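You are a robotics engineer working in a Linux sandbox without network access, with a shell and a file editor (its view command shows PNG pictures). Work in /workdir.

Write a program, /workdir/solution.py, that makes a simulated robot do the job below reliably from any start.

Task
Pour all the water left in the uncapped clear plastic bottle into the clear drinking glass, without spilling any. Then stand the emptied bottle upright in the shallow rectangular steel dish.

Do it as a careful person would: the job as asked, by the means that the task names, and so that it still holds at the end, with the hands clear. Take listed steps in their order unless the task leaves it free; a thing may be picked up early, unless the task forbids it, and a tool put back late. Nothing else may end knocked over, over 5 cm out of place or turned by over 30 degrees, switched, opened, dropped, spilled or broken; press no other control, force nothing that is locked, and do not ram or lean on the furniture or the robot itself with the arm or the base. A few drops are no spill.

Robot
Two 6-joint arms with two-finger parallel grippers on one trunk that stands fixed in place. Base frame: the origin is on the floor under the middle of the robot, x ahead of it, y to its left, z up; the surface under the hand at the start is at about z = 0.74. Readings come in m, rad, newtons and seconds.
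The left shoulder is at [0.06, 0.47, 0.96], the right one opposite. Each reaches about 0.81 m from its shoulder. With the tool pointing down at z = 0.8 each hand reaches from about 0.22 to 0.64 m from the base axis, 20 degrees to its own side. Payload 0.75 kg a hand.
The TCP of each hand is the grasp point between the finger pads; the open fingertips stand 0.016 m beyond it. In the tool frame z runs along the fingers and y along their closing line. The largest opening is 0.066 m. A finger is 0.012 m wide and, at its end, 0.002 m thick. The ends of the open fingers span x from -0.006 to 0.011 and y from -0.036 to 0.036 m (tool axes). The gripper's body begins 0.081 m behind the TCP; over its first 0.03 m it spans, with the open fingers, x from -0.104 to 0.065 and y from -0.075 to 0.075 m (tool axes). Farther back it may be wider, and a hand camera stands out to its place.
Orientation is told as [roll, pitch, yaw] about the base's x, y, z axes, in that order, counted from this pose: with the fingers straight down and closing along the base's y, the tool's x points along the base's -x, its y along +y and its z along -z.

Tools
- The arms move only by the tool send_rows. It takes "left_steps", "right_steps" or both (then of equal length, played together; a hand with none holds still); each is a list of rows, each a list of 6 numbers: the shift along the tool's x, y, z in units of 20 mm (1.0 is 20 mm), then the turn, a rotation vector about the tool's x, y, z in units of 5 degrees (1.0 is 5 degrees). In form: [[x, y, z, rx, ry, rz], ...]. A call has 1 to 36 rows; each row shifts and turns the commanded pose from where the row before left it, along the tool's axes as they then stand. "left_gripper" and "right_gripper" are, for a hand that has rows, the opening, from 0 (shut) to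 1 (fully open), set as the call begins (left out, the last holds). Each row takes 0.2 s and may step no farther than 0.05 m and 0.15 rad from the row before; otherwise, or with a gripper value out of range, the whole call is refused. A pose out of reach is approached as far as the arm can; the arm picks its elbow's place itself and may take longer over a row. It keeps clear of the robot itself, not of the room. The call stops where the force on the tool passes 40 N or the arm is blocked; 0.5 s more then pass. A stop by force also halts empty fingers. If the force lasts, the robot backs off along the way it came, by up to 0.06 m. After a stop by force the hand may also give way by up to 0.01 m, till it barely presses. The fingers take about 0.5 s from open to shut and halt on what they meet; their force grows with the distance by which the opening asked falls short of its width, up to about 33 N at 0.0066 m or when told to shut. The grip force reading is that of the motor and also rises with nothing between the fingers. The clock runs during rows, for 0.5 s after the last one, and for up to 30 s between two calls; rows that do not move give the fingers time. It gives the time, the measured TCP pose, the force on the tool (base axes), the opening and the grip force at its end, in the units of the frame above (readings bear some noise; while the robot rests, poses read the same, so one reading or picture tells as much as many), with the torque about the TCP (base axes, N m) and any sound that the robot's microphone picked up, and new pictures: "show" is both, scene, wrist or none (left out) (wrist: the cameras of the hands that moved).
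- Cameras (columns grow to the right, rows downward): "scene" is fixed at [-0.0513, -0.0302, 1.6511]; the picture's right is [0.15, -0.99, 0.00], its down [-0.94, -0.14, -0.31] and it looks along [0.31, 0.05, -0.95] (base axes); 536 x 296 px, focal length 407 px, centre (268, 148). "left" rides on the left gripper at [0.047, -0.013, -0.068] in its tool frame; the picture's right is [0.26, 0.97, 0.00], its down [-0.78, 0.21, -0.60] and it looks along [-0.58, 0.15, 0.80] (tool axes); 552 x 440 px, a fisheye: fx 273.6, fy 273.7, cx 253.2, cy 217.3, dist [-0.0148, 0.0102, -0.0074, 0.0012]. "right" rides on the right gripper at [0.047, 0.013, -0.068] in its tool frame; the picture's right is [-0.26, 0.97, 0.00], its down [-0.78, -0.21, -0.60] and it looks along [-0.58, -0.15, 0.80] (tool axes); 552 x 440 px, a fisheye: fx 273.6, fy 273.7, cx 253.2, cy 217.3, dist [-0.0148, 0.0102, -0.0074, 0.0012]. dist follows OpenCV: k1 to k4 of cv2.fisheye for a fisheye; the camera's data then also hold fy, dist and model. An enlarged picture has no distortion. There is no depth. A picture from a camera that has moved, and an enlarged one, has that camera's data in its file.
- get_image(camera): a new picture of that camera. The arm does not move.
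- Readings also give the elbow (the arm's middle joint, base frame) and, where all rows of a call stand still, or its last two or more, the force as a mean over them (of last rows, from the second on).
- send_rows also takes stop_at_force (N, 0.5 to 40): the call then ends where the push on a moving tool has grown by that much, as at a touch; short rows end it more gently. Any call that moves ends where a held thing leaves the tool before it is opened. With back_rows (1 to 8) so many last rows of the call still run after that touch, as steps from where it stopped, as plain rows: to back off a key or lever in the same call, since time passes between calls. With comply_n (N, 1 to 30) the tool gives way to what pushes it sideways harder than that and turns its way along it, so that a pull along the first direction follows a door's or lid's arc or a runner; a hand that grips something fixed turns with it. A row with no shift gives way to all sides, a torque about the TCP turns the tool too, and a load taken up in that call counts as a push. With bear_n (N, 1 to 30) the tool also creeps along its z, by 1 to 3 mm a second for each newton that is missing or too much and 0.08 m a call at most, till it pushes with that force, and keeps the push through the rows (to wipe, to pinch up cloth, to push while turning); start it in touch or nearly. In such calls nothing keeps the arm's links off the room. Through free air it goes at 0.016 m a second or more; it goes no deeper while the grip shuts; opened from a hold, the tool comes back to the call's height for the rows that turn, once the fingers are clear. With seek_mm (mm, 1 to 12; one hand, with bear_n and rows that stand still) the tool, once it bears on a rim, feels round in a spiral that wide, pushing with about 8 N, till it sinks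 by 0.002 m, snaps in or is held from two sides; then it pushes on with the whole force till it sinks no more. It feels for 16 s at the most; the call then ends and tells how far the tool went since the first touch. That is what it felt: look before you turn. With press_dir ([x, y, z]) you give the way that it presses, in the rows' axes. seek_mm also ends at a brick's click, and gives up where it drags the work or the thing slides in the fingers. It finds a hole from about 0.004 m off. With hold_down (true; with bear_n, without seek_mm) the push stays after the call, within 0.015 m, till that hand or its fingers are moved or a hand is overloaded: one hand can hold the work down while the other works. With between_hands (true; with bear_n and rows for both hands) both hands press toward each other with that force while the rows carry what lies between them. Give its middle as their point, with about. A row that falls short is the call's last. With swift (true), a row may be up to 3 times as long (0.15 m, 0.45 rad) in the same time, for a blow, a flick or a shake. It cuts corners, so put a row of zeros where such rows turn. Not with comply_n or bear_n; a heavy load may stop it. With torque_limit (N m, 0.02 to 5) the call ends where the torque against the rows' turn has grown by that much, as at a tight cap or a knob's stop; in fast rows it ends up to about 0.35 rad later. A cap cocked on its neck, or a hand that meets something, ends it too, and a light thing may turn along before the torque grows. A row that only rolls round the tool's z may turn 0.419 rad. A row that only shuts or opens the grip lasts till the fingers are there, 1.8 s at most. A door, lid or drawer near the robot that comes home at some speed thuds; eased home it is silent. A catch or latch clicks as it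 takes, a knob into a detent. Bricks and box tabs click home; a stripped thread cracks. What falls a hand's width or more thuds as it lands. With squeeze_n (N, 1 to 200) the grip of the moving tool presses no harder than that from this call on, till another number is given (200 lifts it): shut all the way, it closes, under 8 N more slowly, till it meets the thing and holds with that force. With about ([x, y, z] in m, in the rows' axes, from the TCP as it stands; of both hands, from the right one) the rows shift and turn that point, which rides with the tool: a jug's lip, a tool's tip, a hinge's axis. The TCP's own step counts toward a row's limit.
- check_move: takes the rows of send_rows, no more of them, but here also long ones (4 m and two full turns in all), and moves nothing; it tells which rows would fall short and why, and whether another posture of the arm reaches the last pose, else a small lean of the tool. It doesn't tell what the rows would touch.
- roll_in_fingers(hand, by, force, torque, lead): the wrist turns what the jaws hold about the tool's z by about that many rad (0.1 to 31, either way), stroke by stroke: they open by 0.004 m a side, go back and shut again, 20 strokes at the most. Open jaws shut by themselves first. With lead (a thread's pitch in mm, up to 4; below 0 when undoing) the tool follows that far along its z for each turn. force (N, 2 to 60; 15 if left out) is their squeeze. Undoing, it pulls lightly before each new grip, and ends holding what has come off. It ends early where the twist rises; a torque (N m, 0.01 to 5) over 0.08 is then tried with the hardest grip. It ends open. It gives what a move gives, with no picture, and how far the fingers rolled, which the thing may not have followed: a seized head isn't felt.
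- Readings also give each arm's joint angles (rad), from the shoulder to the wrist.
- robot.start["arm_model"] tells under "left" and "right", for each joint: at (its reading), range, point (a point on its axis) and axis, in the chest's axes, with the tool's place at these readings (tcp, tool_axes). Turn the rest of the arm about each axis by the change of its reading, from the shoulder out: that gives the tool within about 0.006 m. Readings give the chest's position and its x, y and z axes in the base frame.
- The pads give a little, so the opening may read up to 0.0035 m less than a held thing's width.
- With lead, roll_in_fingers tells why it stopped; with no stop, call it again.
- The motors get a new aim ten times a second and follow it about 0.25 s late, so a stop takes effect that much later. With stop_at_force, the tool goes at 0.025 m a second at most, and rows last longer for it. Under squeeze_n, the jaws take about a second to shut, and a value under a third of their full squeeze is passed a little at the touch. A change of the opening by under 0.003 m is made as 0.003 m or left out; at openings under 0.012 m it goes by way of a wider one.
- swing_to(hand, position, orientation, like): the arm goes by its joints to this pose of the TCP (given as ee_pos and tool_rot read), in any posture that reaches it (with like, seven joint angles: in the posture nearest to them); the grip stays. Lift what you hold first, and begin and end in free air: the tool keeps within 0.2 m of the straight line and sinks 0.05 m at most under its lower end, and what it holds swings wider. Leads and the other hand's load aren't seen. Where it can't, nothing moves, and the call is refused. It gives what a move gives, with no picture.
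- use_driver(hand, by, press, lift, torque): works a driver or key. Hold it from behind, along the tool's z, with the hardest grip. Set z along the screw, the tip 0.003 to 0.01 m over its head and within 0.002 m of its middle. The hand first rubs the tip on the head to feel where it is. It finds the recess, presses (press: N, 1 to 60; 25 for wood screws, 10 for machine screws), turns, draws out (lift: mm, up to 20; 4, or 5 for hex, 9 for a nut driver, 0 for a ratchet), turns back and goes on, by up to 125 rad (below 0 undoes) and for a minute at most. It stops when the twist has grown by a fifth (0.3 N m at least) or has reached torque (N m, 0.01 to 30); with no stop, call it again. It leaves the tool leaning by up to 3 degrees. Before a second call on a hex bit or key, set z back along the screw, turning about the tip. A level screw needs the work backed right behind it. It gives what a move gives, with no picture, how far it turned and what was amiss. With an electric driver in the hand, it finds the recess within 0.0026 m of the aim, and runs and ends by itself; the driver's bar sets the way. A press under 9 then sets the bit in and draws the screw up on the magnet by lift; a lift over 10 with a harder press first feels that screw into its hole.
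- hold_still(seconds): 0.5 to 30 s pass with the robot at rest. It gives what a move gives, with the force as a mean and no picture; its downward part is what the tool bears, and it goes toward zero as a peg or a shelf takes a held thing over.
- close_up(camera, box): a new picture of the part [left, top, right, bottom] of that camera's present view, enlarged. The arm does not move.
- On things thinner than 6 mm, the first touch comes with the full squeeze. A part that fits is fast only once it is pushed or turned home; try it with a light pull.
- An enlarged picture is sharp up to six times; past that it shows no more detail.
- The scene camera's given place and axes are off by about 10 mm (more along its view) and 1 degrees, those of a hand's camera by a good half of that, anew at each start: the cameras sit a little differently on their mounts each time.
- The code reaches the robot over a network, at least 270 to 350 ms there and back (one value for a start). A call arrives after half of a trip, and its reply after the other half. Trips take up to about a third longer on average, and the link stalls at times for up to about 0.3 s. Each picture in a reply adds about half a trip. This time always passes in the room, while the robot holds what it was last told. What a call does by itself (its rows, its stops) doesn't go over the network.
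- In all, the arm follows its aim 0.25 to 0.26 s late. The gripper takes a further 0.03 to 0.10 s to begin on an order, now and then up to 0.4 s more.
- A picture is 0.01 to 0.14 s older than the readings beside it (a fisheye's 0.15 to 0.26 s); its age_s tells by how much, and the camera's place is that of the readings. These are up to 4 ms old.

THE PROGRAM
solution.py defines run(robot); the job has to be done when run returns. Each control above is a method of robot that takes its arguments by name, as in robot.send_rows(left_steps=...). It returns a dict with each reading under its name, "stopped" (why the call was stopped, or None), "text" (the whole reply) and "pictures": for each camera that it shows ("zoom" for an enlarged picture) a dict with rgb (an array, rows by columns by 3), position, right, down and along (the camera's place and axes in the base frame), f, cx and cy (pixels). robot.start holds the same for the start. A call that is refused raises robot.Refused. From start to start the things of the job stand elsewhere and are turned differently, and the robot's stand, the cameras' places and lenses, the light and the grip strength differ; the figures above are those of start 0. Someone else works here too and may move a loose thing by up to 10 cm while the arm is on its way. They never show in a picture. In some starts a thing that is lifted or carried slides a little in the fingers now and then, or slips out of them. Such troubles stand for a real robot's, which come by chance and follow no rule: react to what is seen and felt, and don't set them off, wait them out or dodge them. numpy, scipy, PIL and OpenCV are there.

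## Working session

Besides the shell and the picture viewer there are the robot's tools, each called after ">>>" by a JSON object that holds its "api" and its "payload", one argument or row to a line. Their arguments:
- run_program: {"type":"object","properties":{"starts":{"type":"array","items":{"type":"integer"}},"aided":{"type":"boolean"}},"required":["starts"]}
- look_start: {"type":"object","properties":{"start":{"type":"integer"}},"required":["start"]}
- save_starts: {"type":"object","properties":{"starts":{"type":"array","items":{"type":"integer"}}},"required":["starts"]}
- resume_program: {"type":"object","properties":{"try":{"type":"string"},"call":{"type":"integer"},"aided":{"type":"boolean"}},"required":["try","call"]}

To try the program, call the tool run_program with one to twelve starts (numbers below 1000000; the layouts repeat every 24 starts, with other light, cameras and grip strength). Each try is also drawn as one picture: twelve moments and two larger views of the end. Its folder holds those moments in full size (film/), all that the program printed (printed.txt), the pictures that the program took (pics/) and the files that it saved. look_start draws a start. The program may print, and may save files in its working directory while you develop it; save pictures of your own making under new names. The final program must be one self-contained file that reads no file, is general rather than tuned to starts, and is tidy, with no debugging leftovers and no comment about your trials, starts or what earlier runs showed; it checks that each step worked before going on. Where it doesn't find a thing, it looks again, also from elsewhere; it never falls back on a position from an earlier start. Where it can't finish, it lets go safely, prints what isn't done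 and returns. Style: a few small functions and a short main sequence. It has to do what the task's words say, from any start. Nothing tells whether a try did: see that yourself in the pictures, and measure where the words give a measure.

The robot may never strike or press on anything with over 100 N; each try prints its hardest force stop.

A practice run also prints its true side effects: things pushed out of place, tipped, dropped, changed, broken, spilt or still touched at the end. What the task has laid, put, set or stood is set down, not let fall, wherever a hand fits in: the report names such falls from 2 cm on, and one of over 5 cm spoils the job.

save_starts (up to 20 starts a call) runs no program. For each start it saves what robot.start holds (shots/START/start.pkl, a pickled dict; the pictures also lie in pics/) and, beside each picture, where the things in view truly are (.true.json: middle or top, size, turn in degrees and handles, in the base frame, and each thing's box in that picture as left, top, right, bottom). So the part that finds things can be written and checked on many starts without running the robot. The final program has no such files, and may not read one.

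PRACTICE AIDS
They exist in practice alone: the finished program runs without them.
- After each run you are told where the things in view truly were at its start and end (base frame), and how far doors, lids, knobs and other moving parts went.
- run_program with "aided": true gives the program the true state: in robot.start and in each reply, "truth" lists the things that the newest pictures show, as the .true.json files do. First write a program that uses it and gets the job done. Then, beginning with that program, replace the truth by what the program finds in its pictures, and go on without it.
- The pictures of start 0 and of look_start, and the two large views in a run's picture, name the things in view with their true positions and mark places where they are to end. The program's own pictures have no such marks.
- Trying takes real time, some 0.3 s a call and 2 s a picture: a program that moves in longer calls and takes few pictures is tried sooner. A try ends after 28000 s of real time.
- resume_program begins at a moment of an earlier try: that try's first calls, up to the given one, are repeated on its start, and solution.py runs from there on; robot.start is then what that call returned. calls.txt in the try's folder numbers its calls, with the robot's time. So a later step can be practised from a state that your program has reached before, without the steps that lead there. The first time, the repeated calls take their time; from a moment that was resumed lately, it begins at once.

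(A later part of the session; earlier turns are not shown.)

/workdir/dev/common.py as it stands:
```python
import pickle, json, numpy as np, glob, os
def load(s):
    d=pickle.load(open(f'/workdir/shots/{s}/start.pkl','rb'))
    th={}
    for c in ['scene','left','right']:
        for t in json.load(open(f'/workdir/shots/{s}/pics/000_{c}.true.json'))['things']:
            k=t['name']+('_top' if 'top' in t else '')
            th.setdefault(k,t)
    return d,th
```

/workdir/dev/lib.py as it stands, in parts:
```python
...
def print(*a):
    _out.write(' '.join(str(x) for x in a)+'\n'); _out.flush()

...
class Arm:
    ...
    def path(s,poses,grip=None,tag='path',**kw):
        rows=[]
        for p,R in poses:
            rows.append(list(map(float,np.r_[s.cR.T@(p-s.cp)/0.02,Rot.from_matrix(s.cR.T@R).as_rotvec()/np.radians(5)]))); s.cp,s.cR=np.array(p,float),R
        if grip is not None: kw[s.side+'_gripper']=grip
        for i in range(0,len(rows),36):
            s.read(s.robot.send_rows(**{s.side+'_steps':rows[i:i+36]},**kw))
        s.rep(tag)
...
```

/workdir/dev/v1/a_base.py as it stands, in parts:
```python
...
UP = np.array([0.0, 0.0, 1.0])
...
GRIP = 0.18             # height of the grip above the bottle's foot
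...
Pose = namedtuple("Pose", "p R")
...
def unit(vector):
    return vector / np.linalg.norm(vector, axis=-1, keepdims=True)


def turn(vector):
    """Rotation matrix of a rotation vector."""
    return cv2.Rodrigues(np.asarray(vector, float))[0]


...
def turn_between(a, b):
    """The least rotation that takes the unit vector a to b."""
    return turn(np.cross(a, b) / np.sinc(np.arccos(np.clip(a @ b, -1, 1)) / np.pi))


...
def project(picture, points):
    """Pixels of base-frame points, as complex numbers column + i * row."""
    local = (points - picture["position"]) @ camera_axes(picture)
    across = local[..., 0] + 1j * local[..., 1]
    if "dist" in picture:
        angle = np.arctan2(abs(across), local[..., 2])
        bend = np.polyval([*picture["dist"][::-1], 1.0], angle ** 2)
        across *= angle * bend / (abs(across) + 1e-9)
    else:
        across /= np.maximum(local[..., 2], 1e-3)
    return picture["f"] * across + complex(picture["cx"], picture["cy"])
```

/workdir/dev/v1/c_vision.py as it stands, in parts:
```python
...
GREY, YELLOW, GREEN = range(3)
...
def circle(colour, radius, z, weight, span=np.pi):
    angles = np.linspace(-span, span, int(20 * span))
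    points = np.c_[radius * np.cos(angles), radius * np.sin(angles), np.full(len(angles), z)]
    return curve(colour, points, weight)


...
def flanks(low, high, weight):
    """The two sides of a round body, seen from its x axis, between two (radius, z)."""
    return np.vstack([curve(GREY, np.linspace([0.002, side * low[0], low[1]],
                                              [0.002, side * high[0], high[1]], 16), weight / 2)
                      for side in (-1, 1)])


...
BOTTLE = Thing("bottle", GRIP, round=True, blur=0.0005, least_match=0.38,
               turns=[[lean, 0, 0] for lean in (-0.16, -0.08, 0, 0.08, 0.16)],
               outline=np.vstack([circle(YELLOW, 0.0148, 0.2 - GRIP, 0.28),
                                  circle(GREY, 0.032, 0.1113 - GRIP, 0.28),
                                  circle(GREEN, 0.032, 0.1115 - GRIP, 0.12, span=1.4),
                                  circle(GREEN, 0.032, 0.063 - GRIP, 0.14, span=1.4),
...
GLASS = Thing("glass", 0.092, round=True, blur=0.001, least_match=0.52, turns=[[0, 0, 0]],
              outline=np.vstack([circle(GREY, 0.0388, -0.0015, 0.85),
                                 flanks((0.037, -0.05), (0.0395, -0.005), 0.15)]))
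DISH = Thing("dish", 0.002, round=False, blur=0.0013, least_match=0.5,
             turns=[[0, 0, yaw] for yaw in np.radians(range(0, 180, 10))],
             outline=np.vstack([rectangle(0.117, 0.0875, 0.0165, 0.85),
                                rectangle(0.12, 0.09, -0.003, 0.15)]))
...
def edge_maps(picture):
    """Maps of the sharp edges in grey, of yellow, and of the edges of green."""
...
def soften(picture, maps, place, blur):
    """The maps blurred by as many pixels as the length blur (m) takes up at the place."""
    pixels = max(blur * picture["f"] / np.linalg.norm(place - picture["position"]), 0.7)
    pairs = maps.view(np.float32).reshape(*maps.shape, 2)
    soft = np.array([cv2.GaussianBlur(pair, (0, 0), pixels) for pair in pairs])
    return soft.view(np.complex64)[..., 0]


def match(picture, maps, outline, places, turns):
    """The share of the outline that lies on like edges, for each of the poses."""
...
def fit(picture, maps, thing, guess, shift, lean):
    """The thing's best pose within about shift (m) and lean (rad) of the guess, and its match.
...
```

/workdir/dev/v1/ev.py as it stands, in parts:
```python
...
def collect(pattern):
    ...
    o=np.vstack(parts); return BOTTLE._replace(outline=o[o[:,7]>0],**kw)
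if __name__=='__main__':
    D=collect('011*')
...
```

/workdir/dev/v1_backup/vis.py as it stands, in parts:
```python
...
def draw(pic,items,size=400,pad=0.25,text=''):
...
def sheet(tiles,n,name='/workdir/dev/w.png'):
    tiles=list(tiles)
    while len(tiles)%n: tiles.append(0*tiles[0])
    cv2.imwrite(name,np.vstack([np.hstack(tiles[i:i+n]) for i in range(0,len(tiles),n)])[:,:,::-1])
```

View /workdir/dev/w.png

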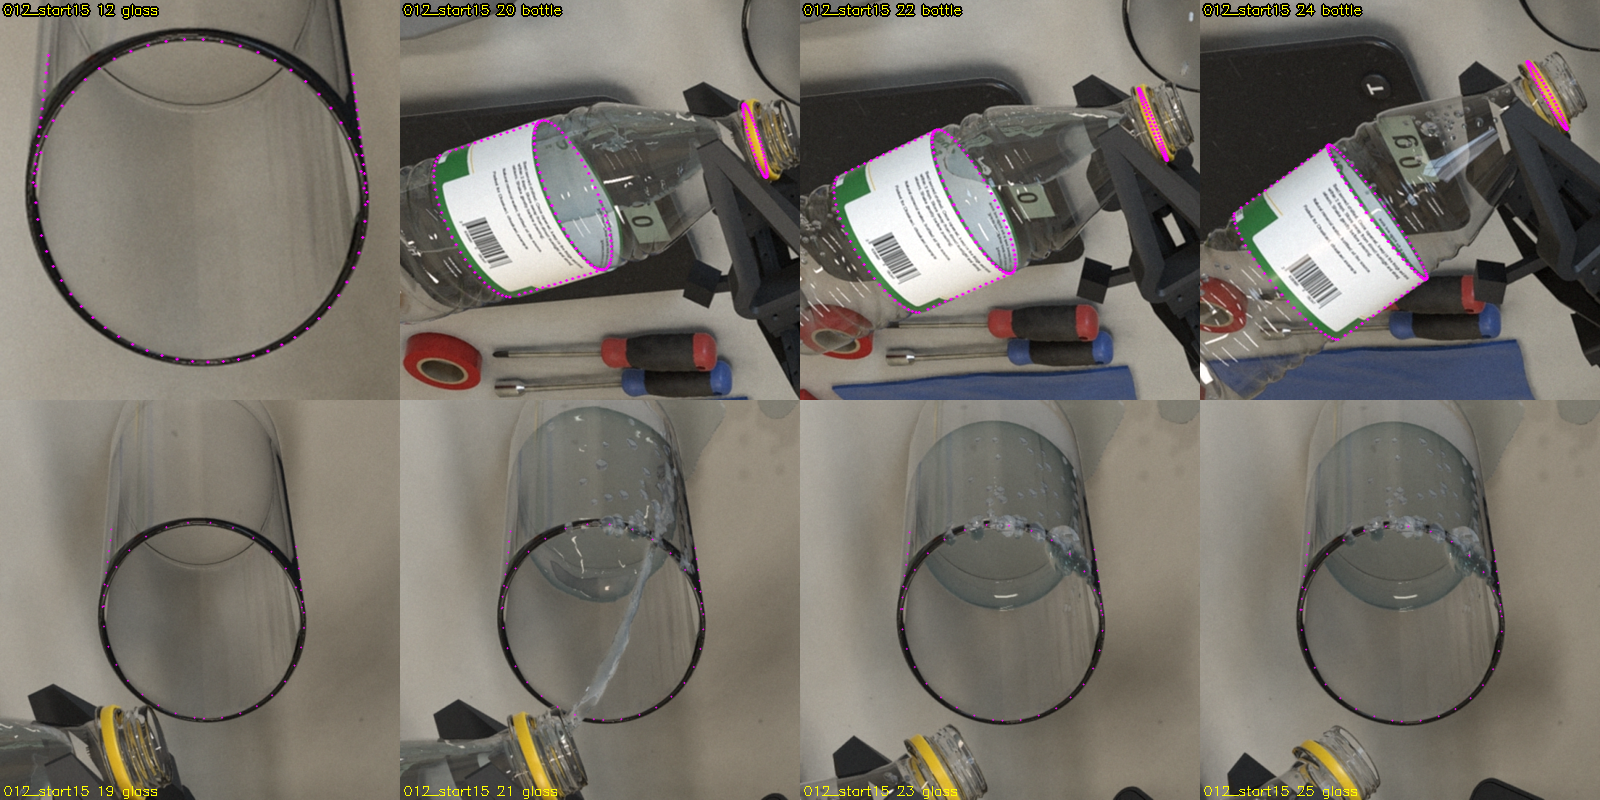

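```bash
cd /workdir/dev/v1; cat vis.py; cat > t12.py <<'E'
from vis import *
L=pickle.load(open('/workdir/runs/012_start15/log.pkl','rb'))
tiles=[]
for i in (20,22):
    l=L[i]; pic=l['pics'][-1]; P=Pose(*l['got']); print(pic['rgb'].shape,pic['f'],pic['cx'],pic['cy'],pic['position'],pic.get('age_s'))
    maps=edge_maps(pic); soft=soften(pic,maps,P.p,0.0005)
    piv=BOTTLE.outline[:,:3].mean(0); c=P.p+P.R@piv; s=unit(c-pic['position'])
    from scipy.optimize import minimize
    u=unit(np.cross(s,UP)); v=np.cross(s,u)
    for d in np.arange(-0.03,0.021,0.005):
        def pose(x):
            R=P.R@turn([x[2]*10,x[3]*10,0]); return Pose(c+d*s+x[0]*u+x[1]*v-R@piv,R)
        rng=np.random.default_rng(0); mean=np.zeros(4); cov=np.eye(4)*0.0015**2
        for it in range(12):
            X=rng.multivariate_normal(mean,cov,200); ps=[pose(x) for x in X]
            m=match(pic,soft,BOTTLE.outline,np.array([p.p for p in ps]),np.array([p.R for p in ps]))
            b=X[np.argsort(-m)[:25]]; cov=.3*cov+.7*(b-mean).T@(b-mean)/25; mean=b.mean(0)
        Q=pose(mean); parts=[match(pic,soft,BOTTLE.outline[a:b],Q.p[None],Q.R[None])[0] for a,b in ((0,61),(61,122),(122,149),(149,176),(176,191),(191,206))]
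        print(i,round(d,3),m.max().round(3),Q.R[:,2].round(3),np.round(parts,2))
        if abs(d)<1e-6 or abs(d+0.015)<1e-6: tiles.append(draw(pic,[(BOTTLE,Q)],800,0.02,f'{i} {d:.3f}'))
sheet(tiles,2)
E
python t12.py
```

```text
import sys,time,pickle; sys.path.insert(0,'/workdir/dev')
exec(''.join(open('/workdir/dev/v1/'+f).read() for f in ('a_base.py','b_arm.py','c_vision.py')))
from common import load
np.set_printoptions(precision=3,suppress=True,linewidth=220)
NAMES={'bottle':'water bottle','glass':'tumbler','dish':'steel parts dish',"bottle's neck":'water bottle'}
def draw(pic,items,size=400,pad=0.25,text=''):
    allp=np.concatenate([project(pic,P.p+t.outline[:,:3]@P.R.T) for t,P in items]) if items else np.array([0,552+440j])
    c=complex((allp.real.min()+allp.real.max())/2,(allp.imag.min()+allp.imag.max())/2); h=max(np.ptp(allp.real),np.ptp(allp.imag))*(0.5+pad)
    k=size/(2*h); M=np.array([[k,0,size/2-k*c.real],[0,k,size/2-k*c.imag]])
    im=cv2.warpAffine(np.ascontiguousarray(pic['rgb']),M,(size,size),flags=cv2.INTER_CUBIC)
    for t,P in items:
        u=(project(pic,P.p+(t.outline[:,:3]+t.outline[:,3:6])/2@P.R.T)-c)*k+size/2*(1+1j)
        for z in u: cv2.circle(im,(int(z.real*16),int(z.imag*16)),14,(255,0,255),-1,cv2.LINE_AA,4)
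    cv2.putText(im,text,(3,14),0,0.45,(0,0,0),3); cv2.putText(im,text,(3,14),0,0.45,(255,255,0),1)
    return im
def sheet(tiles,n,name='/workdir/dev/w.png'):
    tiles=list(tiles)
    while len(tiles)%n: tiles.append(0*tiles[0])
    cv2.imwrite(name,np.vstack([np.hstack(tiles[i:i+n]) for i in range(0,len(tiles),n)])[:,:,::-1])
(552, 552, 3) 854.8 607.1 747.2 [ 0.301 -0.106  1.203] 0.206
20 -0.03 0.429 [-0.963 -0.247 -0.108] [ 0.7   0.37 -0.   -0.    0.73  0.72]
20 -0.025 0.591 [-0.946 -0.322 -0.015] [0.53 0.42 0.61 0.43 0.86 0.8 ]
20 -0.02 0.554 [-0.966 -0.216 -0.14 ] [0.69 0.52 0.56 0.   0.82 0.8 ]
20 -0.015 0.689 [-0.961 -0.262 -0.087] [0.71 0.54 0.7  0.78 0.87 0.73]
20 -0.01 0.697 [-0.963 -0.251 -0.098] [0.7  0.55 0.72 0.81 0.88 0.75]
20 -0.005 0.716 [-0.967 -0.221 -0.13 ] [0.77 0.57 0.72 0.79 0.84 0.75]
20 0.0 0.746 [-0.966 -0.205 -0.16 ] [0.9  0.56 0.74 0.79 0.79 0.74]
20 0.005 0.672 [-0.965 -0.196 -0.175] [0.77 0.5  0.65 0.79 0.8  0.64]
20 0.01 0.575 [-0.963 -0.205 -0.177] [0.38 0.55 0.77 0.8  0.8  0.41]
20 0.015 0.508 [-0.966 -0.195 -0.168] [0.22 0.53 0.76 0.79 0.82 0.21]
20 0.02 0.481 [-0.969 -0.211 -0.127] [0.25 0.55 0.75 0.55 0.82 0.16]
(552, 552, 3) 827.8 586.3 709.9 [ 0.301 -0.106  1.202] 0.196
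22 -0.03 0.409 [-0.921 -0.208 -0.33 ] [0.92 0.22 0.   0.   0.79 0.17]
22 -0.025 0.422 [-0.928 -0.241 -0.284] [0.92 0.26 0.   0.   0.82 0.16]
22 -0.02 0.446 [-0.934 -0.269 -0.237] [0.88 0.34 0.   0.   0.73 0.36]
22 -0.015 0.538 [-0.925 -0.185 -0.332] [0.95 0.41 0.49 0.   0.77 0.32]
22 -0.01 0.603 [-0.932 -0.209 -0.295] [0.95 0.48 0.62 0.   0.81 0.56]
22 -0.005 0.712 [-0.932 -0.237 -0.274] [0.92 0.58 0.68 0.59 0.86 0.54]
22 0.0 0.749 [-0.933 -0.245 -0.263] [0.99 0.61 0.72 0.76 0.78 0.41]
22 0.005 0.704 [-0.932 -0.216 -0.29 ] [0.93 0.54 0.72 0.78 0.85 0.23]
22 0.01 0.637 [-0.933 -0.26  -0.249] [0.9  0.47 0.64 0.65 0.75 0.21]
22 0.015 0.532 [-0.934 -0.255 -0.25 ] [0.47 0.51 0.67 0.68 0.72 0.18]
22 0.02 0.461 [-0.934 -0.257 -0.247] [0.21 0.53 0.71 0.64 0.74 0.12]
```

View /workdir/dev/w.png

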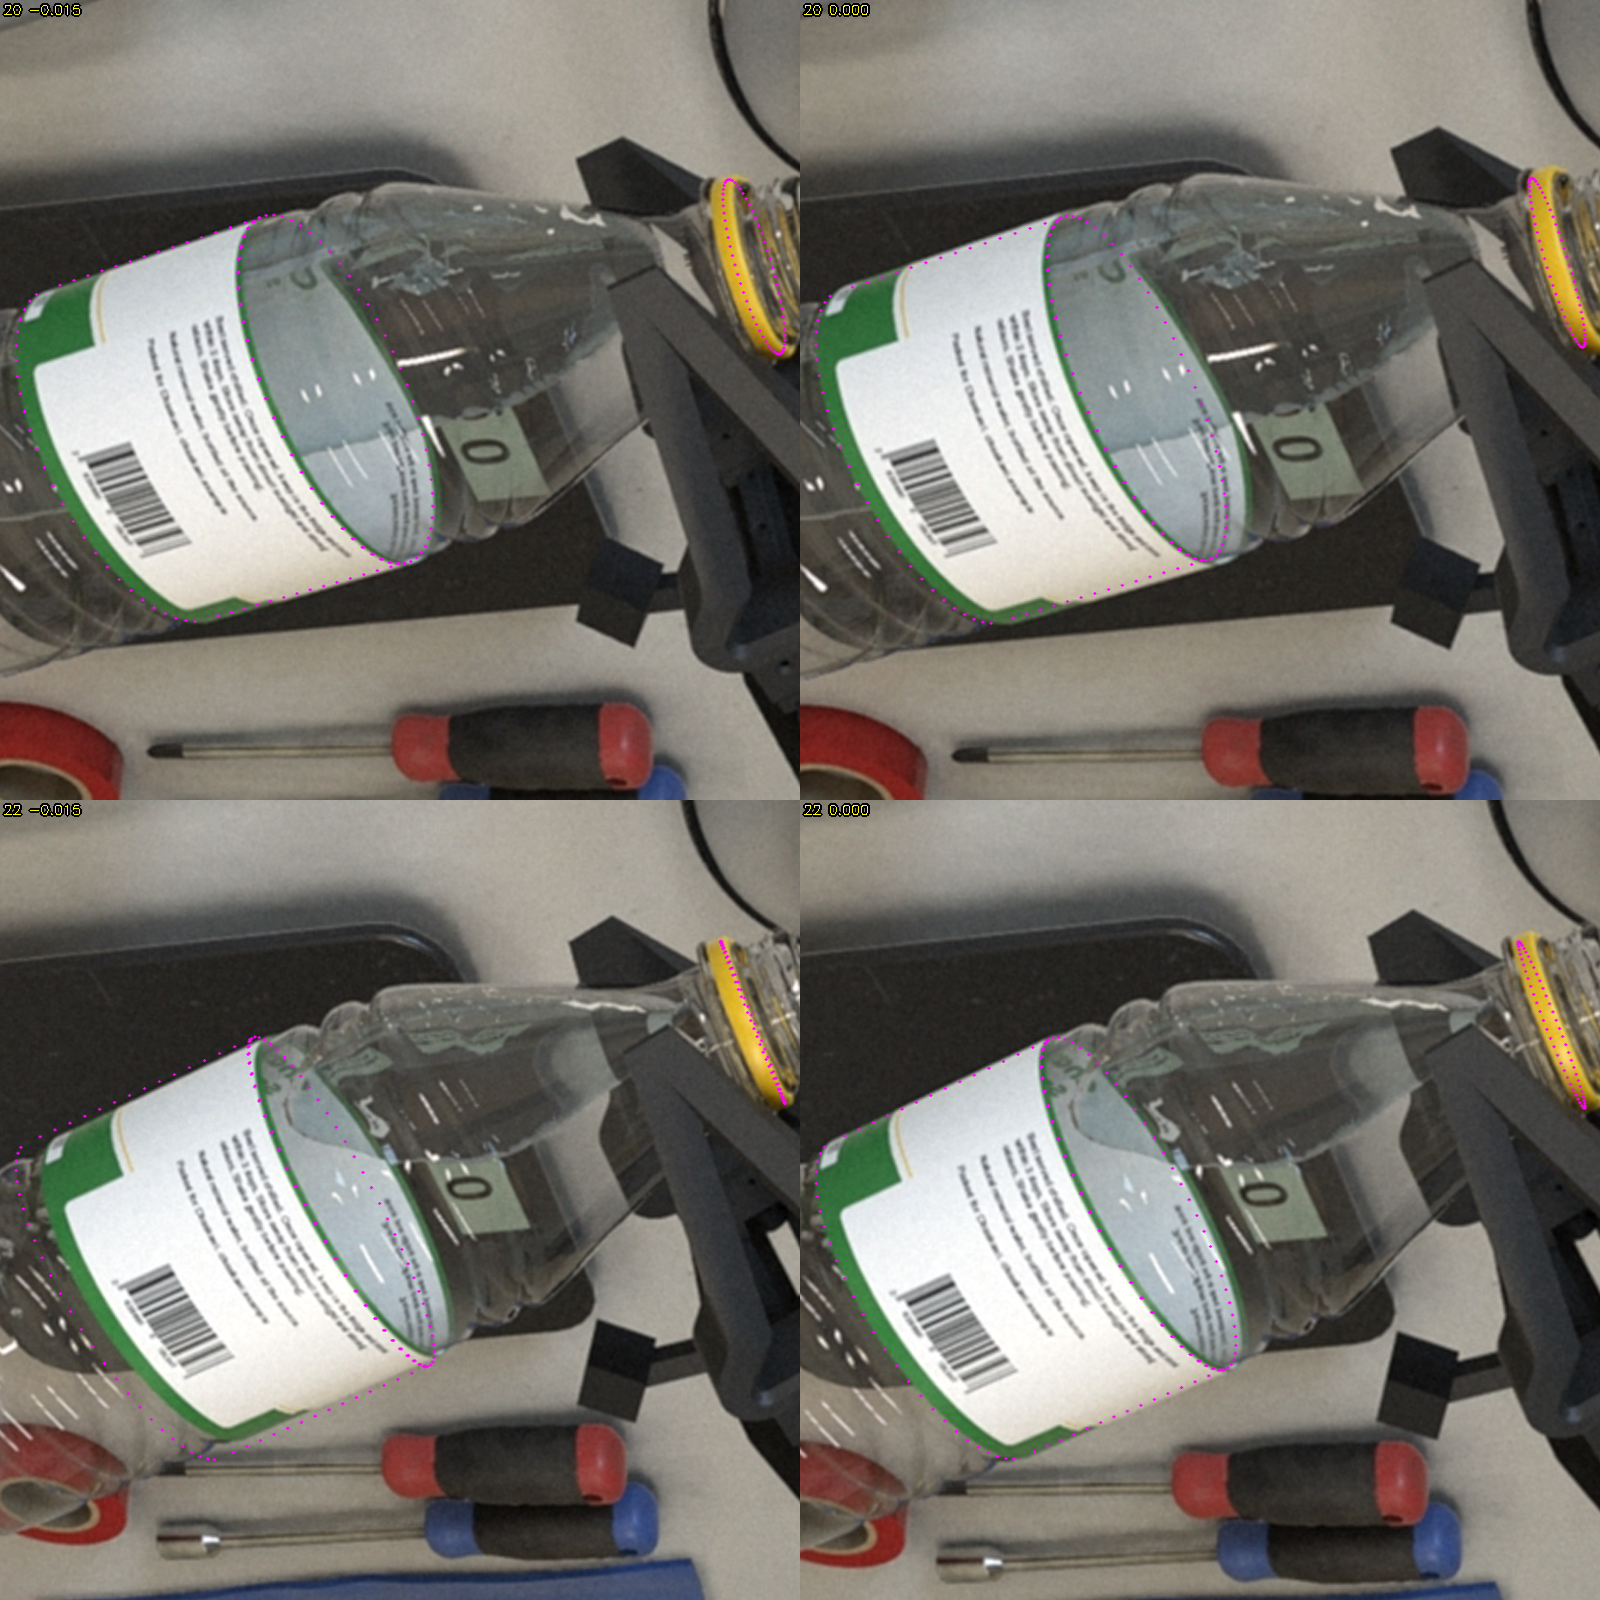

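```bash
cd /workdir/dev/v1; cat > t13.py <<'E'
from ev import *
D=collect('01[12]*'); D=[d for d in D if d[3]['thing']=='glass']
rows={}
for r,i,l,t in D:
    G=Pose(*t['got']); B=Pose(*l['got']); p=l['pics'][-1]
    lv=turn_between(G.R[:,2],UP); ax=lv@B.R[:,2]; tb=l['truth']['water bottle']; a=np.radians(tb['tilt'])
    tax=unit(ax*[1,1,0])*np.sin(a)+UP*np.cos(a)
    est=lv@(B.p+0.033*B.R[:,2]-G.p); true=np.array(tb['centre'])+0.107*tax-t['true'][0]
    s=lv@unit(B.p-p['position']); u=unit(np.cross(UP,s)); v=np.cross(s,u); e=(est-true)*1000
    hand=l['arms']['left' if l['side']=='right' else 'right']
    # point of the true axis nearest to the TCP plane
    rows.setdefault(r,[]).append((tb['tilt'],e@s,e@u,e@v,(tb['centre'][2]+0.074*tax[2]-hand[0][2])*1000,hand[2]*1000,np.degrees(np.arcsin(-s[2]))))
allr=[]
for r,v in rows.items():
    v=np.array(v); allr.append(v)
    print(r.ljust(12),'el',int(v[-1,6]),'range',v[:,1].round().astype(int),'u',v[:,2].round().astype(int),'v',v[:,3].round().astype(int),'dz',v[:,4].round().astype(int))
m=np.array([v[:,1].mean() for v in allr]); print('run mean',m.mean(),m.std(),'within',np.concatenate([v[:,1]-v[:,1].mean() for v in allr]).std())
E
python t13.py
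```

```text
011_start0   el 41 range [16 39 16 41 38  5 17 24  8  5  2] u [ 2  6  3  7  6  1  3  5  1 -5 -1] v [ 0 -2  2 -2 -2  3  1 -3  3  4  4] dz [13 15 14 15 15 13 16 14 15 12 11]
011_start3   el 41 range [ 9  6  0  3  4 -1 -1] u [-2 -2 -1 -1 -1  0  2] v [3 2 2 3 4 3 4] dz [-17 -15 -12  -9  -9  -8  -6]
011_start4   el 42 range [11  8  8 11  4 -1 -3] u [ 1  1  2  2  1  0 -2] v [0 1 1 1 3 4 4] dz [2 3 2 3 2 1 1]
011_start5   el 35 range [22 23 12  7  0  0  1] u [-3 -4 -3 -1 -1 -1 -1] v [3 3 3 2 2 3 3] dz [3 3 2 2 1 1 0]
011_start6   el 46 range [0 2 1 2 7 8 6] u [ 1  1 -1 -2 -2 -2 -1] v [6 8 8 7 7 7 6] dz [ 0 -1  0  1  1  1  2]
011_start7   el 37 range [14  6  3 14  4 -6 -1 -2] u [-7 -4 -4 -4 -3 -3 -2 -4] v [5 4 4 3 3 2 4 4] dz [7 8 7 7 5 4 3 2]
012_start10  el 41 range [ 0  0 -4 -1 -3 -2 -6] u [0 0 1 0 1 0 2] v [4 3 3 3 2 3 3] dz [1 4 5 7 8 8 9]
012_start11  el 41 range [ 2 -5 -4 -1  5 -2] u [-6 -5 -6 -6 -6 -4] v [1 0 0 1 1 1] dz [ 0  0 -1 -5 -5 -6]
012_start14  el 45 range [ -7  -1  -8 -12  -3  -7  -6] u [2 0 0 0 2 0 0] v [ 7  6  5  6 10  8  8] dz [-6 -6 -2  0  0  0  0]
012_start15  el 44 range [ 5  2 15 21  8  1  1] u [11  6  1 -1  1  4  7] v [5 7 6 4 6 7 8] dz [ 9 10  5  6  6  7  6]
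012_start16  el 33 range [ 4  9  6 -1  3  6 11] u [ 0  0  0  1  0  0 -1] v [-1 -1  0  1 -1  1  1] dz [14 15 15 15 15 13 14]
012_start17  el 39 range [ 1  0 -1  2  9  2 -4] u [-5 -6 -5 -5 -6 -4 -2] v [-3 -2 -2 -2 -3 -1 -1] dz [ -4  -4  -5  -7  -7 -10 -11]
012_start18  el 37 range [ 0  0  3 11  1 -4 -4] u [ 1  0 -1 -4 -2  0  2] v [-2  0 -1 -2  0  0  1] dz [8 7 6 4 3 2 1]
012_start20  el 48 range [ -7  -9 -10 -12 -10  -7  -2] u [-2 -2 -2 -2 -2 -2 -4] v [8 8 2 2 4 7 7] dz [9 9 6 3 2 0 0]
012_start8   el 43 range [-1 -4 -2  8  4  0 -2] u [5 5 4 1 2 3 3] v [5 6 4 4 4 5 4] dz [-12 -12  -7  -2   2   5   9]
012_start9   el 41 range [ 1  1 -1 -5  4  6  0] u [2 1 1 0 0 0 1] v [1 0 0 2 2 2 1] dz [ 7  8  6  3  1 -1 -2]
run mean 2.7465681146331256 6.16764402629666 within 6.206020082503669
```

```bash
cd /workdir/dev/v1; cat > ev2.py <<'E'
from ev import *
import vis, ev
def maps_old(p): return edge_maps(p)
def peak_map(layer,faint,s):
    down,right=np.gradient(layer); along=down-1j*right; power=abs(along)**2
    return along**2/(cv2.dilate(power,np.ones((s,s)))+faint**2)
def make(s=5,faint=0.015,hp=0):
    def f(p):
        image = cv2.GaussianBlur(p["rgb"].astype(np.float32), (0, 0), 0.7) + 12
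        red, green, blue = np.moveaxis(np.log(image), 2, 0)
        tint = np.minimum(red, green) - blue - abs(red - green); leaf = green - np.maximum(red, blue)
        g=green-cv2.GaussianBlur(green,(0,0),hp) if hp else green
        return np.array([peak_map(g,faint,s),np.clip((tint - np.median(tint) - 0.15) / 0.3, 0, 1),peak_map(np.maximum(leaf - np.median(leaf), 0.05),0.03,s)],np.complex64)
    return f
def one(args):
    (r,i,l,t),models,mk=args; mf=make(**mk) if mk is not None else edge_maps
    key=(r,id(t))
    p=t['pics'][-1]; G,sg=fit(p,mf(p),models[t['thing']],Pose(*t['got']),0.002,0.04)
    p=l['pics'][-1]; B,s=fit(p,mf(p),models['bottle'],Pose(*l['got']),0.002,0.04)
    lv=turn_between(G.R[:,2],UP); ax=lv@B.R[:,2]; tb=l['truth']['water bottle']; a=np.radians(tb['tilt'])
    tax=unit(ax*[1,1,0])*np.sin(a)+UP*np.cos(a)
    h=0.033 if t['thing']=='glass' else -0.18
    est=lv@(B.p+h*B.R[:,2]-G.p); true=np.array(tb['centre'])+(0.074+h)*tax-t['true'][0]
    sight=unit(B.p-p['position']); fl=unit(sight*[1,1,0]); e=est-true
    return t['thing']=='glass',s,e@fl*1000,e@np.cross(UP,fl)*1000,e[2]*1000,np.degrees(np.arccos(ax[2])-a),sg
def evaluate(D,tag,mk=None,**models):
    models={**dict(bottle=BOTTLE,glass=GLASS,dish=DISH),**models}
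    with mp.Pool(2) as pool: R=np.array(pool.map(one,[(d,models,mk) for d in D]))
    for g,n in ((1,'glass'),(0,'dish ')):
        k=R[:,0]==g; r=R[k]
        if not len(r): continue
        runs=np.array([d[0] for d in D])[k]; w=r[:,2].copy()
        for q in set(runs): w[runs==q]-=w[runs==q].mean()
        print(tag.ljust(14),n,len(r),f'score {r[:,1].mean():.2f} min {r[:,1].min():.2f} tgt {r[:,6].mean():.2f} {r[:,6].min():.2f} mean',r[:,2:6].mean(0).round(1),'sd',r[:,2:6].std(0).round(1),'max',np.abs(r[:,2:6]).max(0).round(1),'within',w.std().round(1),flush=True)
    return R
if __name__=='__main__':
    D=[d for d in collect('01[12]*') if d[3]['thing']=='glass']
    evaluate(D,'old')
    evaluate(D,'peak5',dict(s=5))
    evaluate(D,'peak9',dict(s=9))
    evaluate(D,'peak7hp',dict(s=7,hp=2))
E
time python ev2.py
```

```text
old            glass 116 score 0.64 min 0.44 tgt 0.71 0.60 mean [ 3.2 -0.3  1.6 -0.1] sd [4.  2.7 4.9 1.3] max [17.2 10.4 12.8  5.3] within 2.8
peak5          glass 116 score 0.45 min 0.25 tgt 0.29 0.24 mean [ 4.2  0.6 -1.5  0. ] sd [4.8 3.3 4.7 1.2] max [22.5 13.  18.3  4.6] within 3.0
peak9          glass 116 score 0.42 min 0.22 tgt 0.25 0.20 mean [ 4.2  0.1 -2.8  0.2] sd [5.1 3.3 4.5 1.3] max [23.  12.8 18.1  6.4] within 2.9
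peak7hp        glass 116 score 0.41 min 0.22 tgt 0.24 0.20 mean [ 3.4 -0.5  0.1 -0.2] sd [4.4 2.6 3.9 1.2] max [18.7  8.8 15.   5.3] within 3.1
real	2m43.207s
user	5m7.829s
sys	0m2.518s
```

```bash
cd /workdir/dev/v1; cat > t14.py <<'E'
from ev2 import *
def bottle(ring=.28,top=.28,gtop=.12,gbot=.14,label=.18,r=.0148,rs=np.pi,ts=np.pi,z=0.2,**kw):
    parts=[circle(YELLOW,r,z-GRIP,ring,rs),circle(GREY,0.032,0.1113-GRIP,top,ts),circle(GREEN,0.032,0.1115-GRIP,gtop,1.4),circle(GREEN,0.032,0.063-GRIP,gbot,1.4),
       flanks((0.0318,0.064-GRIP),(0.0318,0.112-GRIP),label)]
    o=np.vstack(parts); return BOTTLE._replace(outline=o[o[:,7]>0],**kw)
if __name__=='__main__':
    D=collect('01[12]*')
    R=evaluate(D,'old')
    for d,r in zip(D,R):
        if abs(r[2]-3)>7 or abs(r[3])>7: print(d[0],d[1],d[2]['truth']['water bottle']['tilt'],r.round(1))
    evaluate(D,'halfring',bottle=bottle(rs=1.7))
    evaluate(D,'halfring r',bottle=bottle(rs=1.7,r=.0155))
    evaluate(D,'half both',bottle=bottle(rs=1.7,ts=1.7,top=.2,label=.26))
E
time python t14.py
```

```text
old            glass 116 score 0.64 min 0.44 tgt 0.71 0.60 mean [ 3.2 -0.3  1.6 -0.1] sd [4.  2.7 4.9 1.3] max [17.2 10.4 12.8  5.3] within 2.8
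old            dish  70 score 0.64 min 0.50 tgt 0.70 0.64 mean [-1.6 -0.3  1.8  0.3] sd [2.1 1.1 2.9 0.9] max [5.8 3.5 8.4 2.2] within 1.5
011_start0 27 107 [  1.    0.6  12.2   3.4 -10.    2.2   0.8]
011_start3 33 0 [ 0.   0.7 -4.9 -0.7  6.5  0.8  0.7]
011_start4 30 1 [ 0.   0.6 -4.3 -0.9  3.3 -0.1  0.7]
011_start4 32 0 [ 0.   0.6 -4.1  0.5  6.8  1.6  0.7]
011_start5 16 69 [ 1.   0.6 10.  -1.9 -1.3 -1.5  0.7]
011_start5 33 0 [ 0.   0.7 -4.3  0.4  4.8  0.7  0.7]
011_start7 40 0 [ 0.   0.7 -4.6  0.1  5.9  0.8  0.7]
012_start10 27 2 [ 0.   0.6 -4.2 -0.   0.5 -0.1  0.7]
012_start10 30 1 [ 0.   0.6 -4.5 -0.5  0.2 -0.3  0.7]
012_start11 14 86 [ 1.   0.6 -4.6 -2.1  9.6 -2.7  0.7]
012_start11 16 97 [ 1.   0.6 -7.1 -2.4 10.6 -2.6  0.7]
012_start11 29 0 [ 0.   0.6 -4.9 -1.5  7.3  0.8  0.7]
012_start14 43 0 [ 0.   0.6 -4.2  0.1  6.6  0.9  0.6]
012_start15 14 56 [ 1.   0.7  7.  10.4  1.6  1.6  0.7]
012_start15 18 85 [ 1.   0.7 15.   1.5 -7.4  3.1  0.7]
012_start15 20 93 [  1.    0.7  17.2  -1.  -12.8   5.3   0.7]
012_start15 22 102 [ 1.   0.8 10.4  1.1 -1.4  2.7  0.7]
012_start15 26 131 [ 1.   0.7  6.1  7.1  4.5 -1.5  0.7]
012_start17 32 0 [ 0.   0.7 -5.8 -0.8  6.5  1.1  0.7]
012_start18 34 0 [ 0.   0.7 -4.9  0.1  7.7  1.3  0.7]
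012_start20 17 83 [ 1.   0.6 -4.6 -2.2  9.5  0.6  0.7]
012_start20 19 97 [ 1.   0.6 -5.6 -2.8 10.7  0.3  0.7]
012_start9 34 0 [ 0.   0.7 -5.5 -0.5  8.4  0.6  0.7]
halfring       glass 116 score 0.69 min 0.45 tgt 0.71 0.60 mean [ 2.9 -0.1  1.7 -0.1] sd [4.7 2.7 4.9 1.2] max [22.4 10.2 15.4  3.8] within 3.1
halfring       dish  70 score 0.70 min 0.54 tgt 0.70 0.64 mean [-1.5 -0.3  1.7  0.2] sd [2.7 1.1 3.4 0.8] max [7.4 3.6 9.7 2.1] within 2.0
halfring r     glass 116 score 0.68 min 0.44 tgt 0.71 0.60 mean [ 3.3 -0.2  1.3  0. ] sd [4.6 2.7 4.9 1.1] max [23.1 10.4 16.1  2.5] within 3.2
halfring r     dish  70 score 0.68 min 0.53 tgt 0.70 0.64 mean [-1.9 -0.4  1.7  0.1] sd [2.4 1.1 3.2 0.7] max [7.1 3.1 9.4 1.7] within 1.8
half both      glass 116 score 0.72 min 0.52 tgt 0.71 0.60 mean [ 2.8  0.   1.8 -0.1] sd [5.4 2.7 5.4 1.2] max [20.5  9.8 13.8  2.8] within 3.6
half both      dish  70 score 0.71 min 0.57 tgt 0.70 0.64 mean [ 0.8 -0.4 -2.   0.3] sd [3.3 1.  4.8 0.8] max [ 6.7  3.9 12.   1.8] within 2.7
real	3m30.422s
user	6m39.763s
sys	0m8.181s
```

```bash
cd /workdir/dev/v1; cat > t15.py <<'E'
from vis import *
import glob
tiles=[]
for r in sorted(glob.glob('/workdir/runs/'+sys.argv[1]+'*')):
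    L=pickle.load(open(r+'/log.pkl','rb'))
    for i,l in enumerate(L):
        if l['thing']=='glass' and 'still' in l and int(sys.argv[2])<=l['truth']['water bottle']['tilt']<=int(sys.argv[3]):
            im=np.zeros((552,552,3),np.uint8); a=l['pics'][-1]['rgb']; im[:a.shape[0],:a.shape[1]]=a; im=cv2.resize(im,(266,266),interpolation=cv2.INTER_AREA)
            cv2.putText(im,f"{r.split('/')[-1]} {l['truth']['water bottle']['tilt']}",(3,14),0,0.45,(255,255,0),1); tiles.append(im)
sheet(tiles,6)
E
python t15.py 01[12] 94 112
```

```text
(no output)
```

View /workdir/dev/w.png

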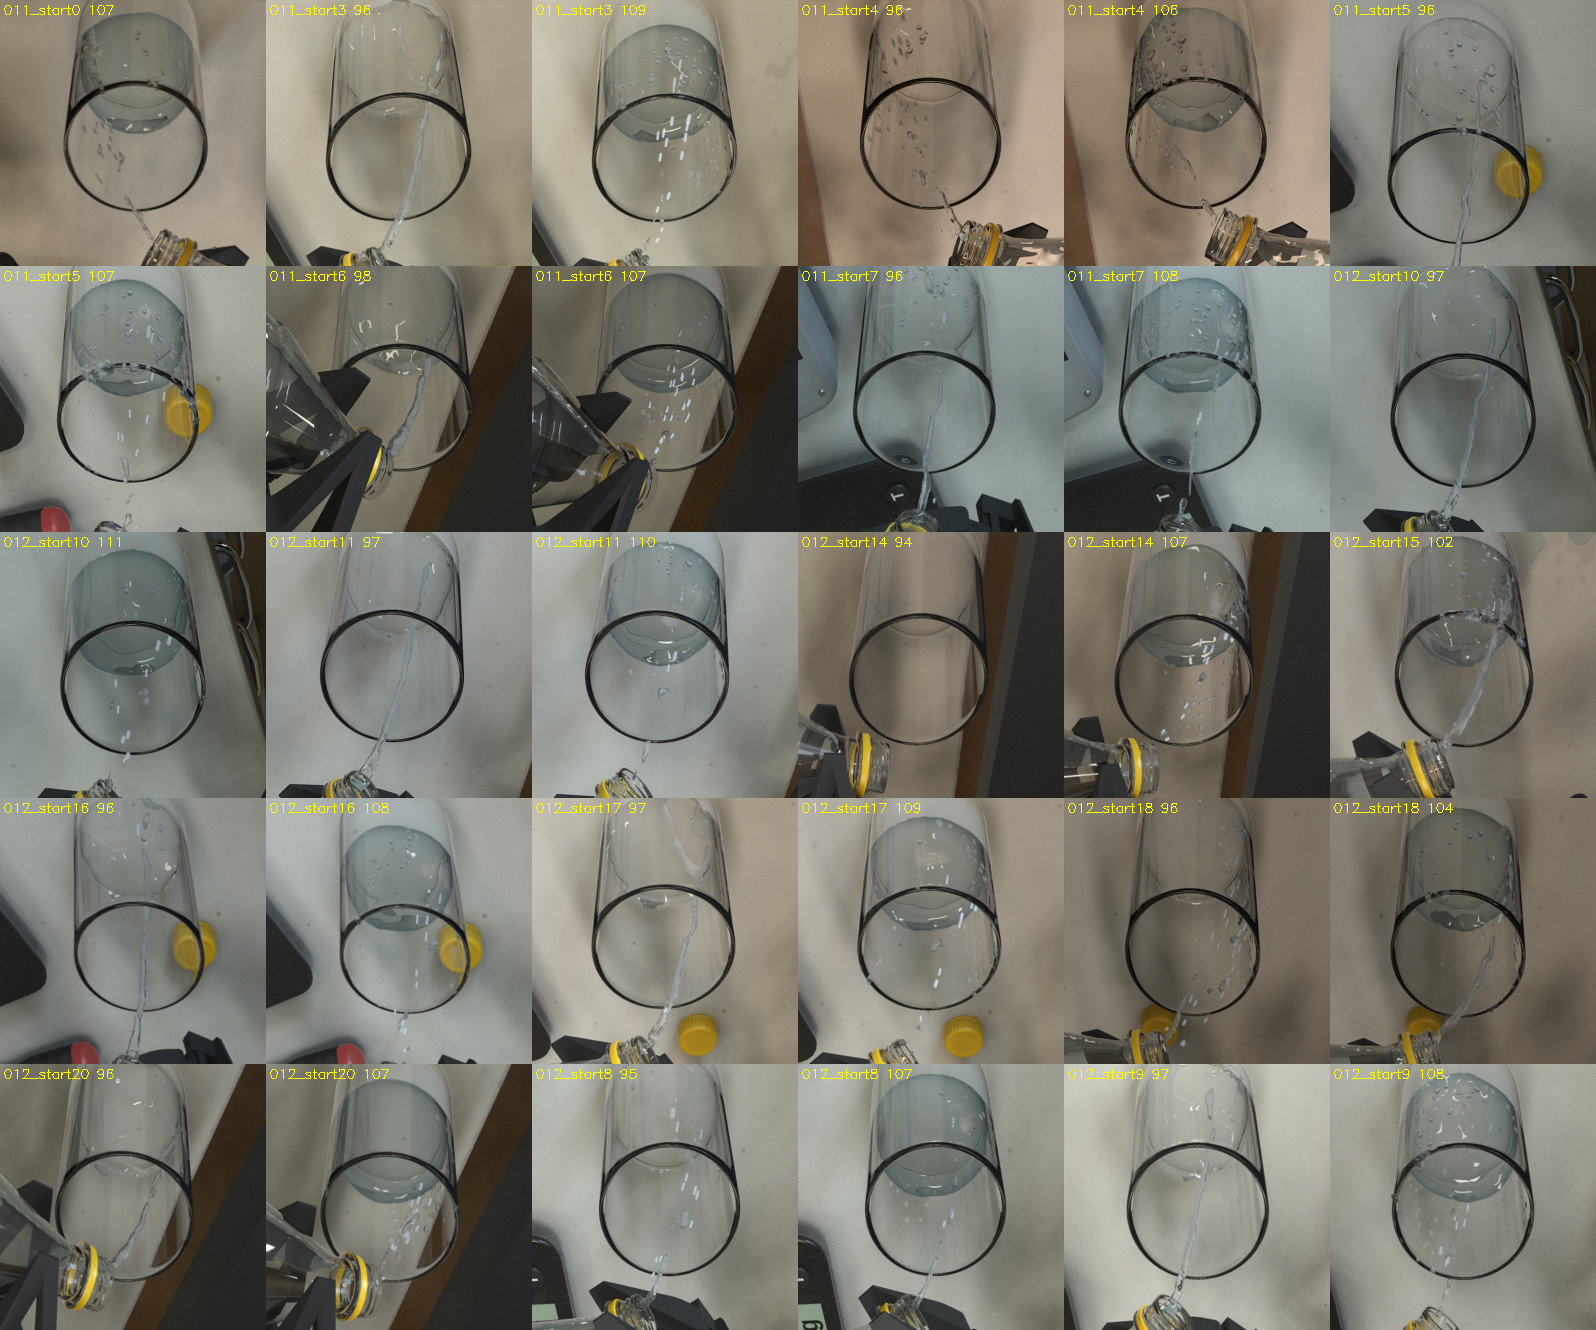

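```bash
cd /workdir/dev/v1; cat > t16.py <<'E'
from vis import *
import glob
tiles=[]
for name,tl in eval(sys.argv[1]):
    r='/workdir/runs/'+name
    L=pickle.load(open(r+'/log.pkl','rb'))
    for i,l in enumerate(L):
        if l['thing']=='glass' and 'still' in l and l['truth']['water bottle']['tilt']==tl:
            pic=l['pics'][-1]; im=np.zeros((552,552,3),np.uint8); a=pic['rgb']; im[:a.shape[0],:a.shape[1]]=a
            B=Pose(*L[i+1]['got']); G=Pose(*l['got']); up=G.R[:,2]; ax=B.R[:,2]; down=unit(-up+ax*(ax@up)); lip=B.p+0.033*ax+0.009*down
            for v in (0,.1,.2,.3,.4):
                t=np.linspace(0,.17,35)[:,None]; P=lip+v*ax*t-4.9*t*t*up; h=(P-G.p)@up
                for z,hh in zip(project(pic,P),h): cv2.circle(im,(int(z.real),int(z.imag)),1,(255,0,255) if hh>0 else (0,0,255),-1)
            cv2.putText(im,f"{name} {tl}",(3,14),0,0.6,(255,255,0),1); tiles.append(cv2.resize(im,(400,400),interpolation=cv2.INTER_AREA)); break
sheet(tiles,4)
E
python t16.py "[('011_start3',96),('011_start4',96),('011_start4',106),('011_start6',98),('012_start14',107),('012_start15',102),('012_start17',97),('012_start18',96),('012_start18',104),('012_start20',96),('012_start20',107),('012_start10',111)]"
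```

```text
(no output)
```

View /workdir/dev/w.png

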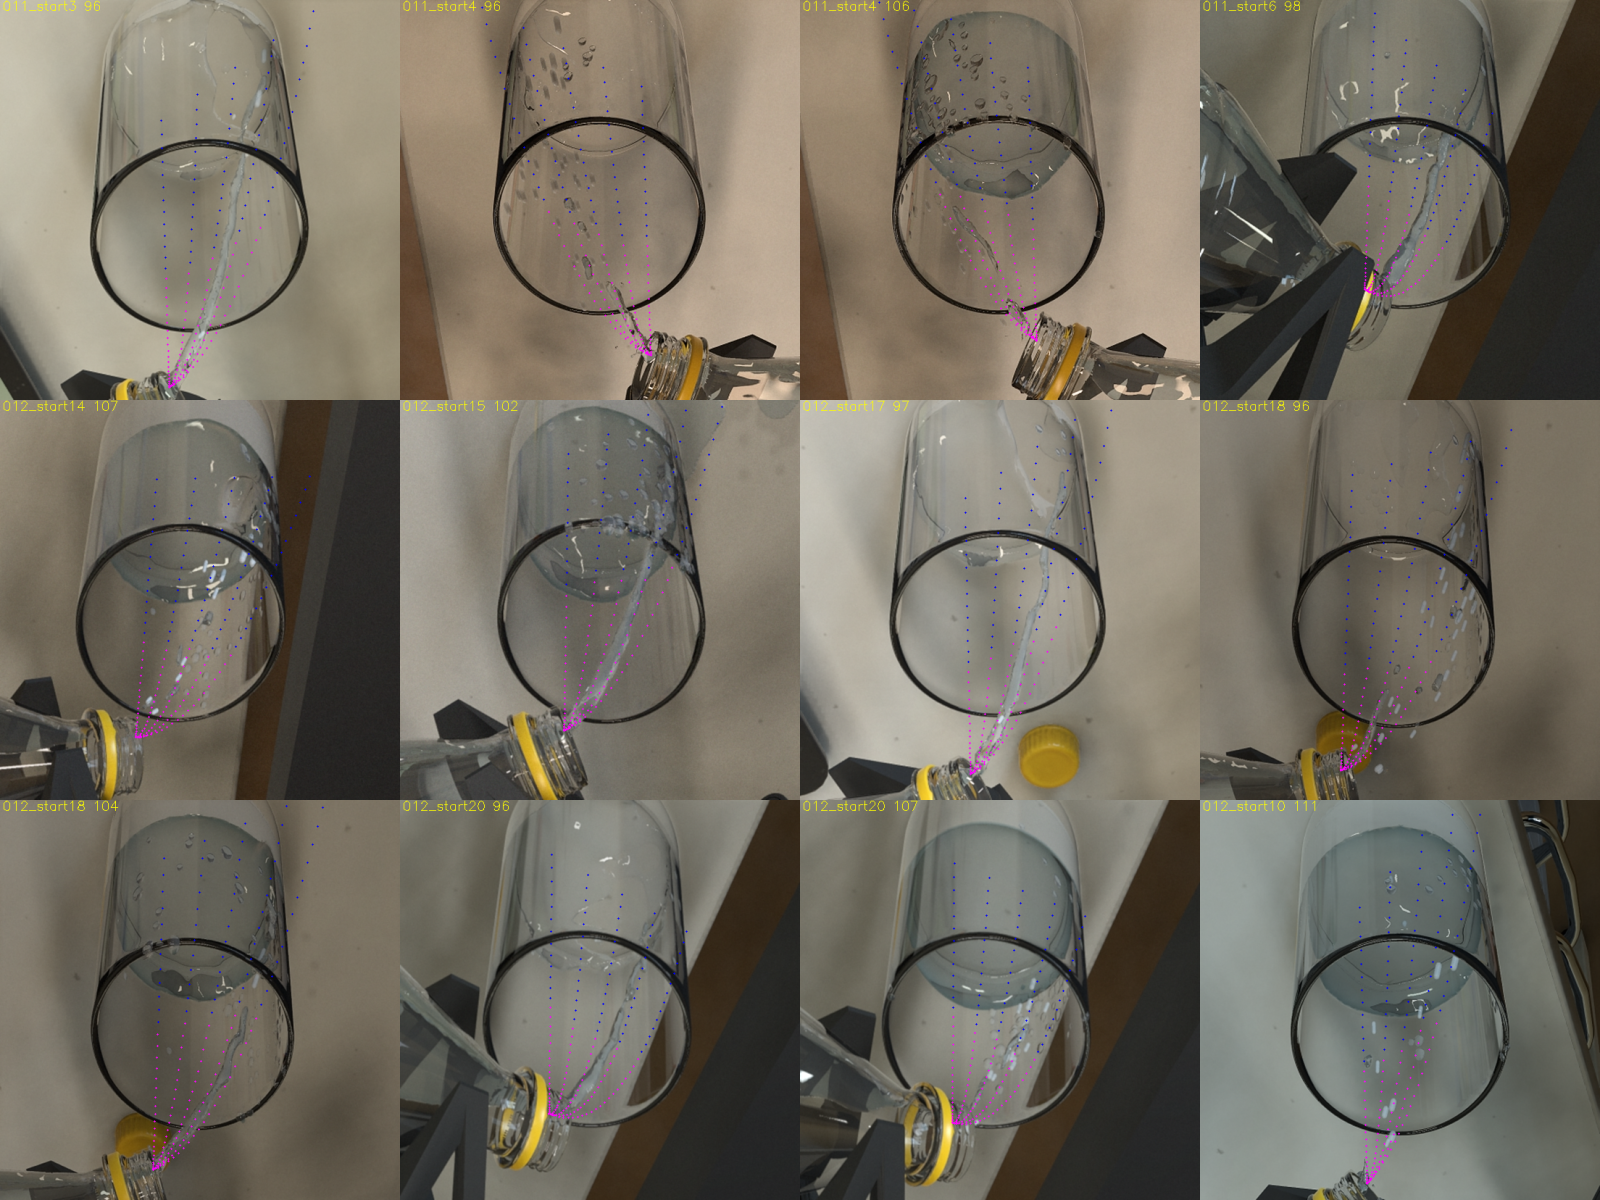

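```bash
cd /workdir/dev/v1; cat > t17.py <<'E'
from ev import *
import os
def one(d):
    r,i,l,t=d
    p=t['pics'][-1]; G,_=fit(p,edge_maps(p),GLASS,Pose(*t['got']),0.002,0.04)
    p=l['pics'][-1]; B,s=fit(p,edge_maps(p),BOTTLE,Pose(*l['got']),0.002,0.04)
    lv=turn_between(G.R[:,2],UP); ax=lv@B.R[:,2]; tb=l['truth']['water bottle']; a=np.radians(tb['tilt'])
    tax=unit(ax*[1,1,0])*np.sin(a)+UP*np.cos(a); hand=l['arms']['left' if l['side']=='right' else 'right']
    est=hand[0]-lv@(B.p-G.p); true=hand[0]-(np.array(tb['centre'])+0.074*tax-t['true'][0])
    return r,tb['tilt'],est,true,unit(B.p-p['position']),hand[2]
if __name__=='__main__':
    if not os.path.exists('t17.pkl'):
        D=[d for d in collect('01[12]*') if d[3]['thing']=='glass']
        with mp.Pool(2) as pool: pickle.dump(pool.map(one,D),open('t17.pkl','wb'))
    R=pickle.load(open('t17.pkl','rb')); runs={}
    for x in R: runs.setdefault(x[0],[]).append(x)
    for name,f in dict(last=lambda v:v[-1],m2=lambda v:np.mean(v[-2:]),m3=lambda v:np.mean(v[-3:]),m4=lambda v:np.mean(v[-4:]),med3=lambda v:np.median(v[-3:]),med5=lambda v:np.median(v[-5:]),all=np.mean).items():
        E=[]
        for v in runs.values():
            for k in range(len(v)-1):
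                if not 90<v[k+1][1]<115: continue
                s=v[k][4]; est=v[k][2]+s*(f([x[2]@s for x in v[:k+1]])-v[k][2]@s); e=(est-v[k+1][3])*1000; fl=unit(s*[1,1,0])
                E.append([e@fl,e@np.cross(UP,fl),e[2]])
        E=np.array(E); print(name,len(E),E.mean(0).round(1),E.std(0).round(1),E.min(0).round(1),E.max(0).round(1))
E
python t17.py
```

```text
last 33 [-3.   1.  -1.3] [5.8 2.2 5.9] [-20.7  -3.3 -12.6] [ 7.7  5.5 10.6]
m2 33 [-3.   1.  -1.3] [4.7 2.2 4.9] [-18.8  -3.3 -12.8] [6.7 5.5 8. ]
m3 33 [-3.1  1.  -1.3] [4.  2.2 4.3] [-14.7  -3.3 -12.9] [4.7 5.5 5.5]
m4 33 [-3.1  1.  -1.2] [3.9 2.2 4.2] [-12.8  -3.3 -12.7] [4.5 5.5 5.1]
med3 33 [-2.9  1.  -1.4] [4.4 2.2 4.6] [-17.   -3.3 -12.7] [5.7 5.5 6.1]
med5 33 [-3.   1.  -1.4] [4.1 2.2 4.4] [-12.   -3.3 -12.6] [5.7 5.5 4.8]
all 33 [-3.2  1.  -1.2] [3.9 2.2 4.2] [-12.8  -3.3 -12.7] [4.5 5.5 4.8]
```

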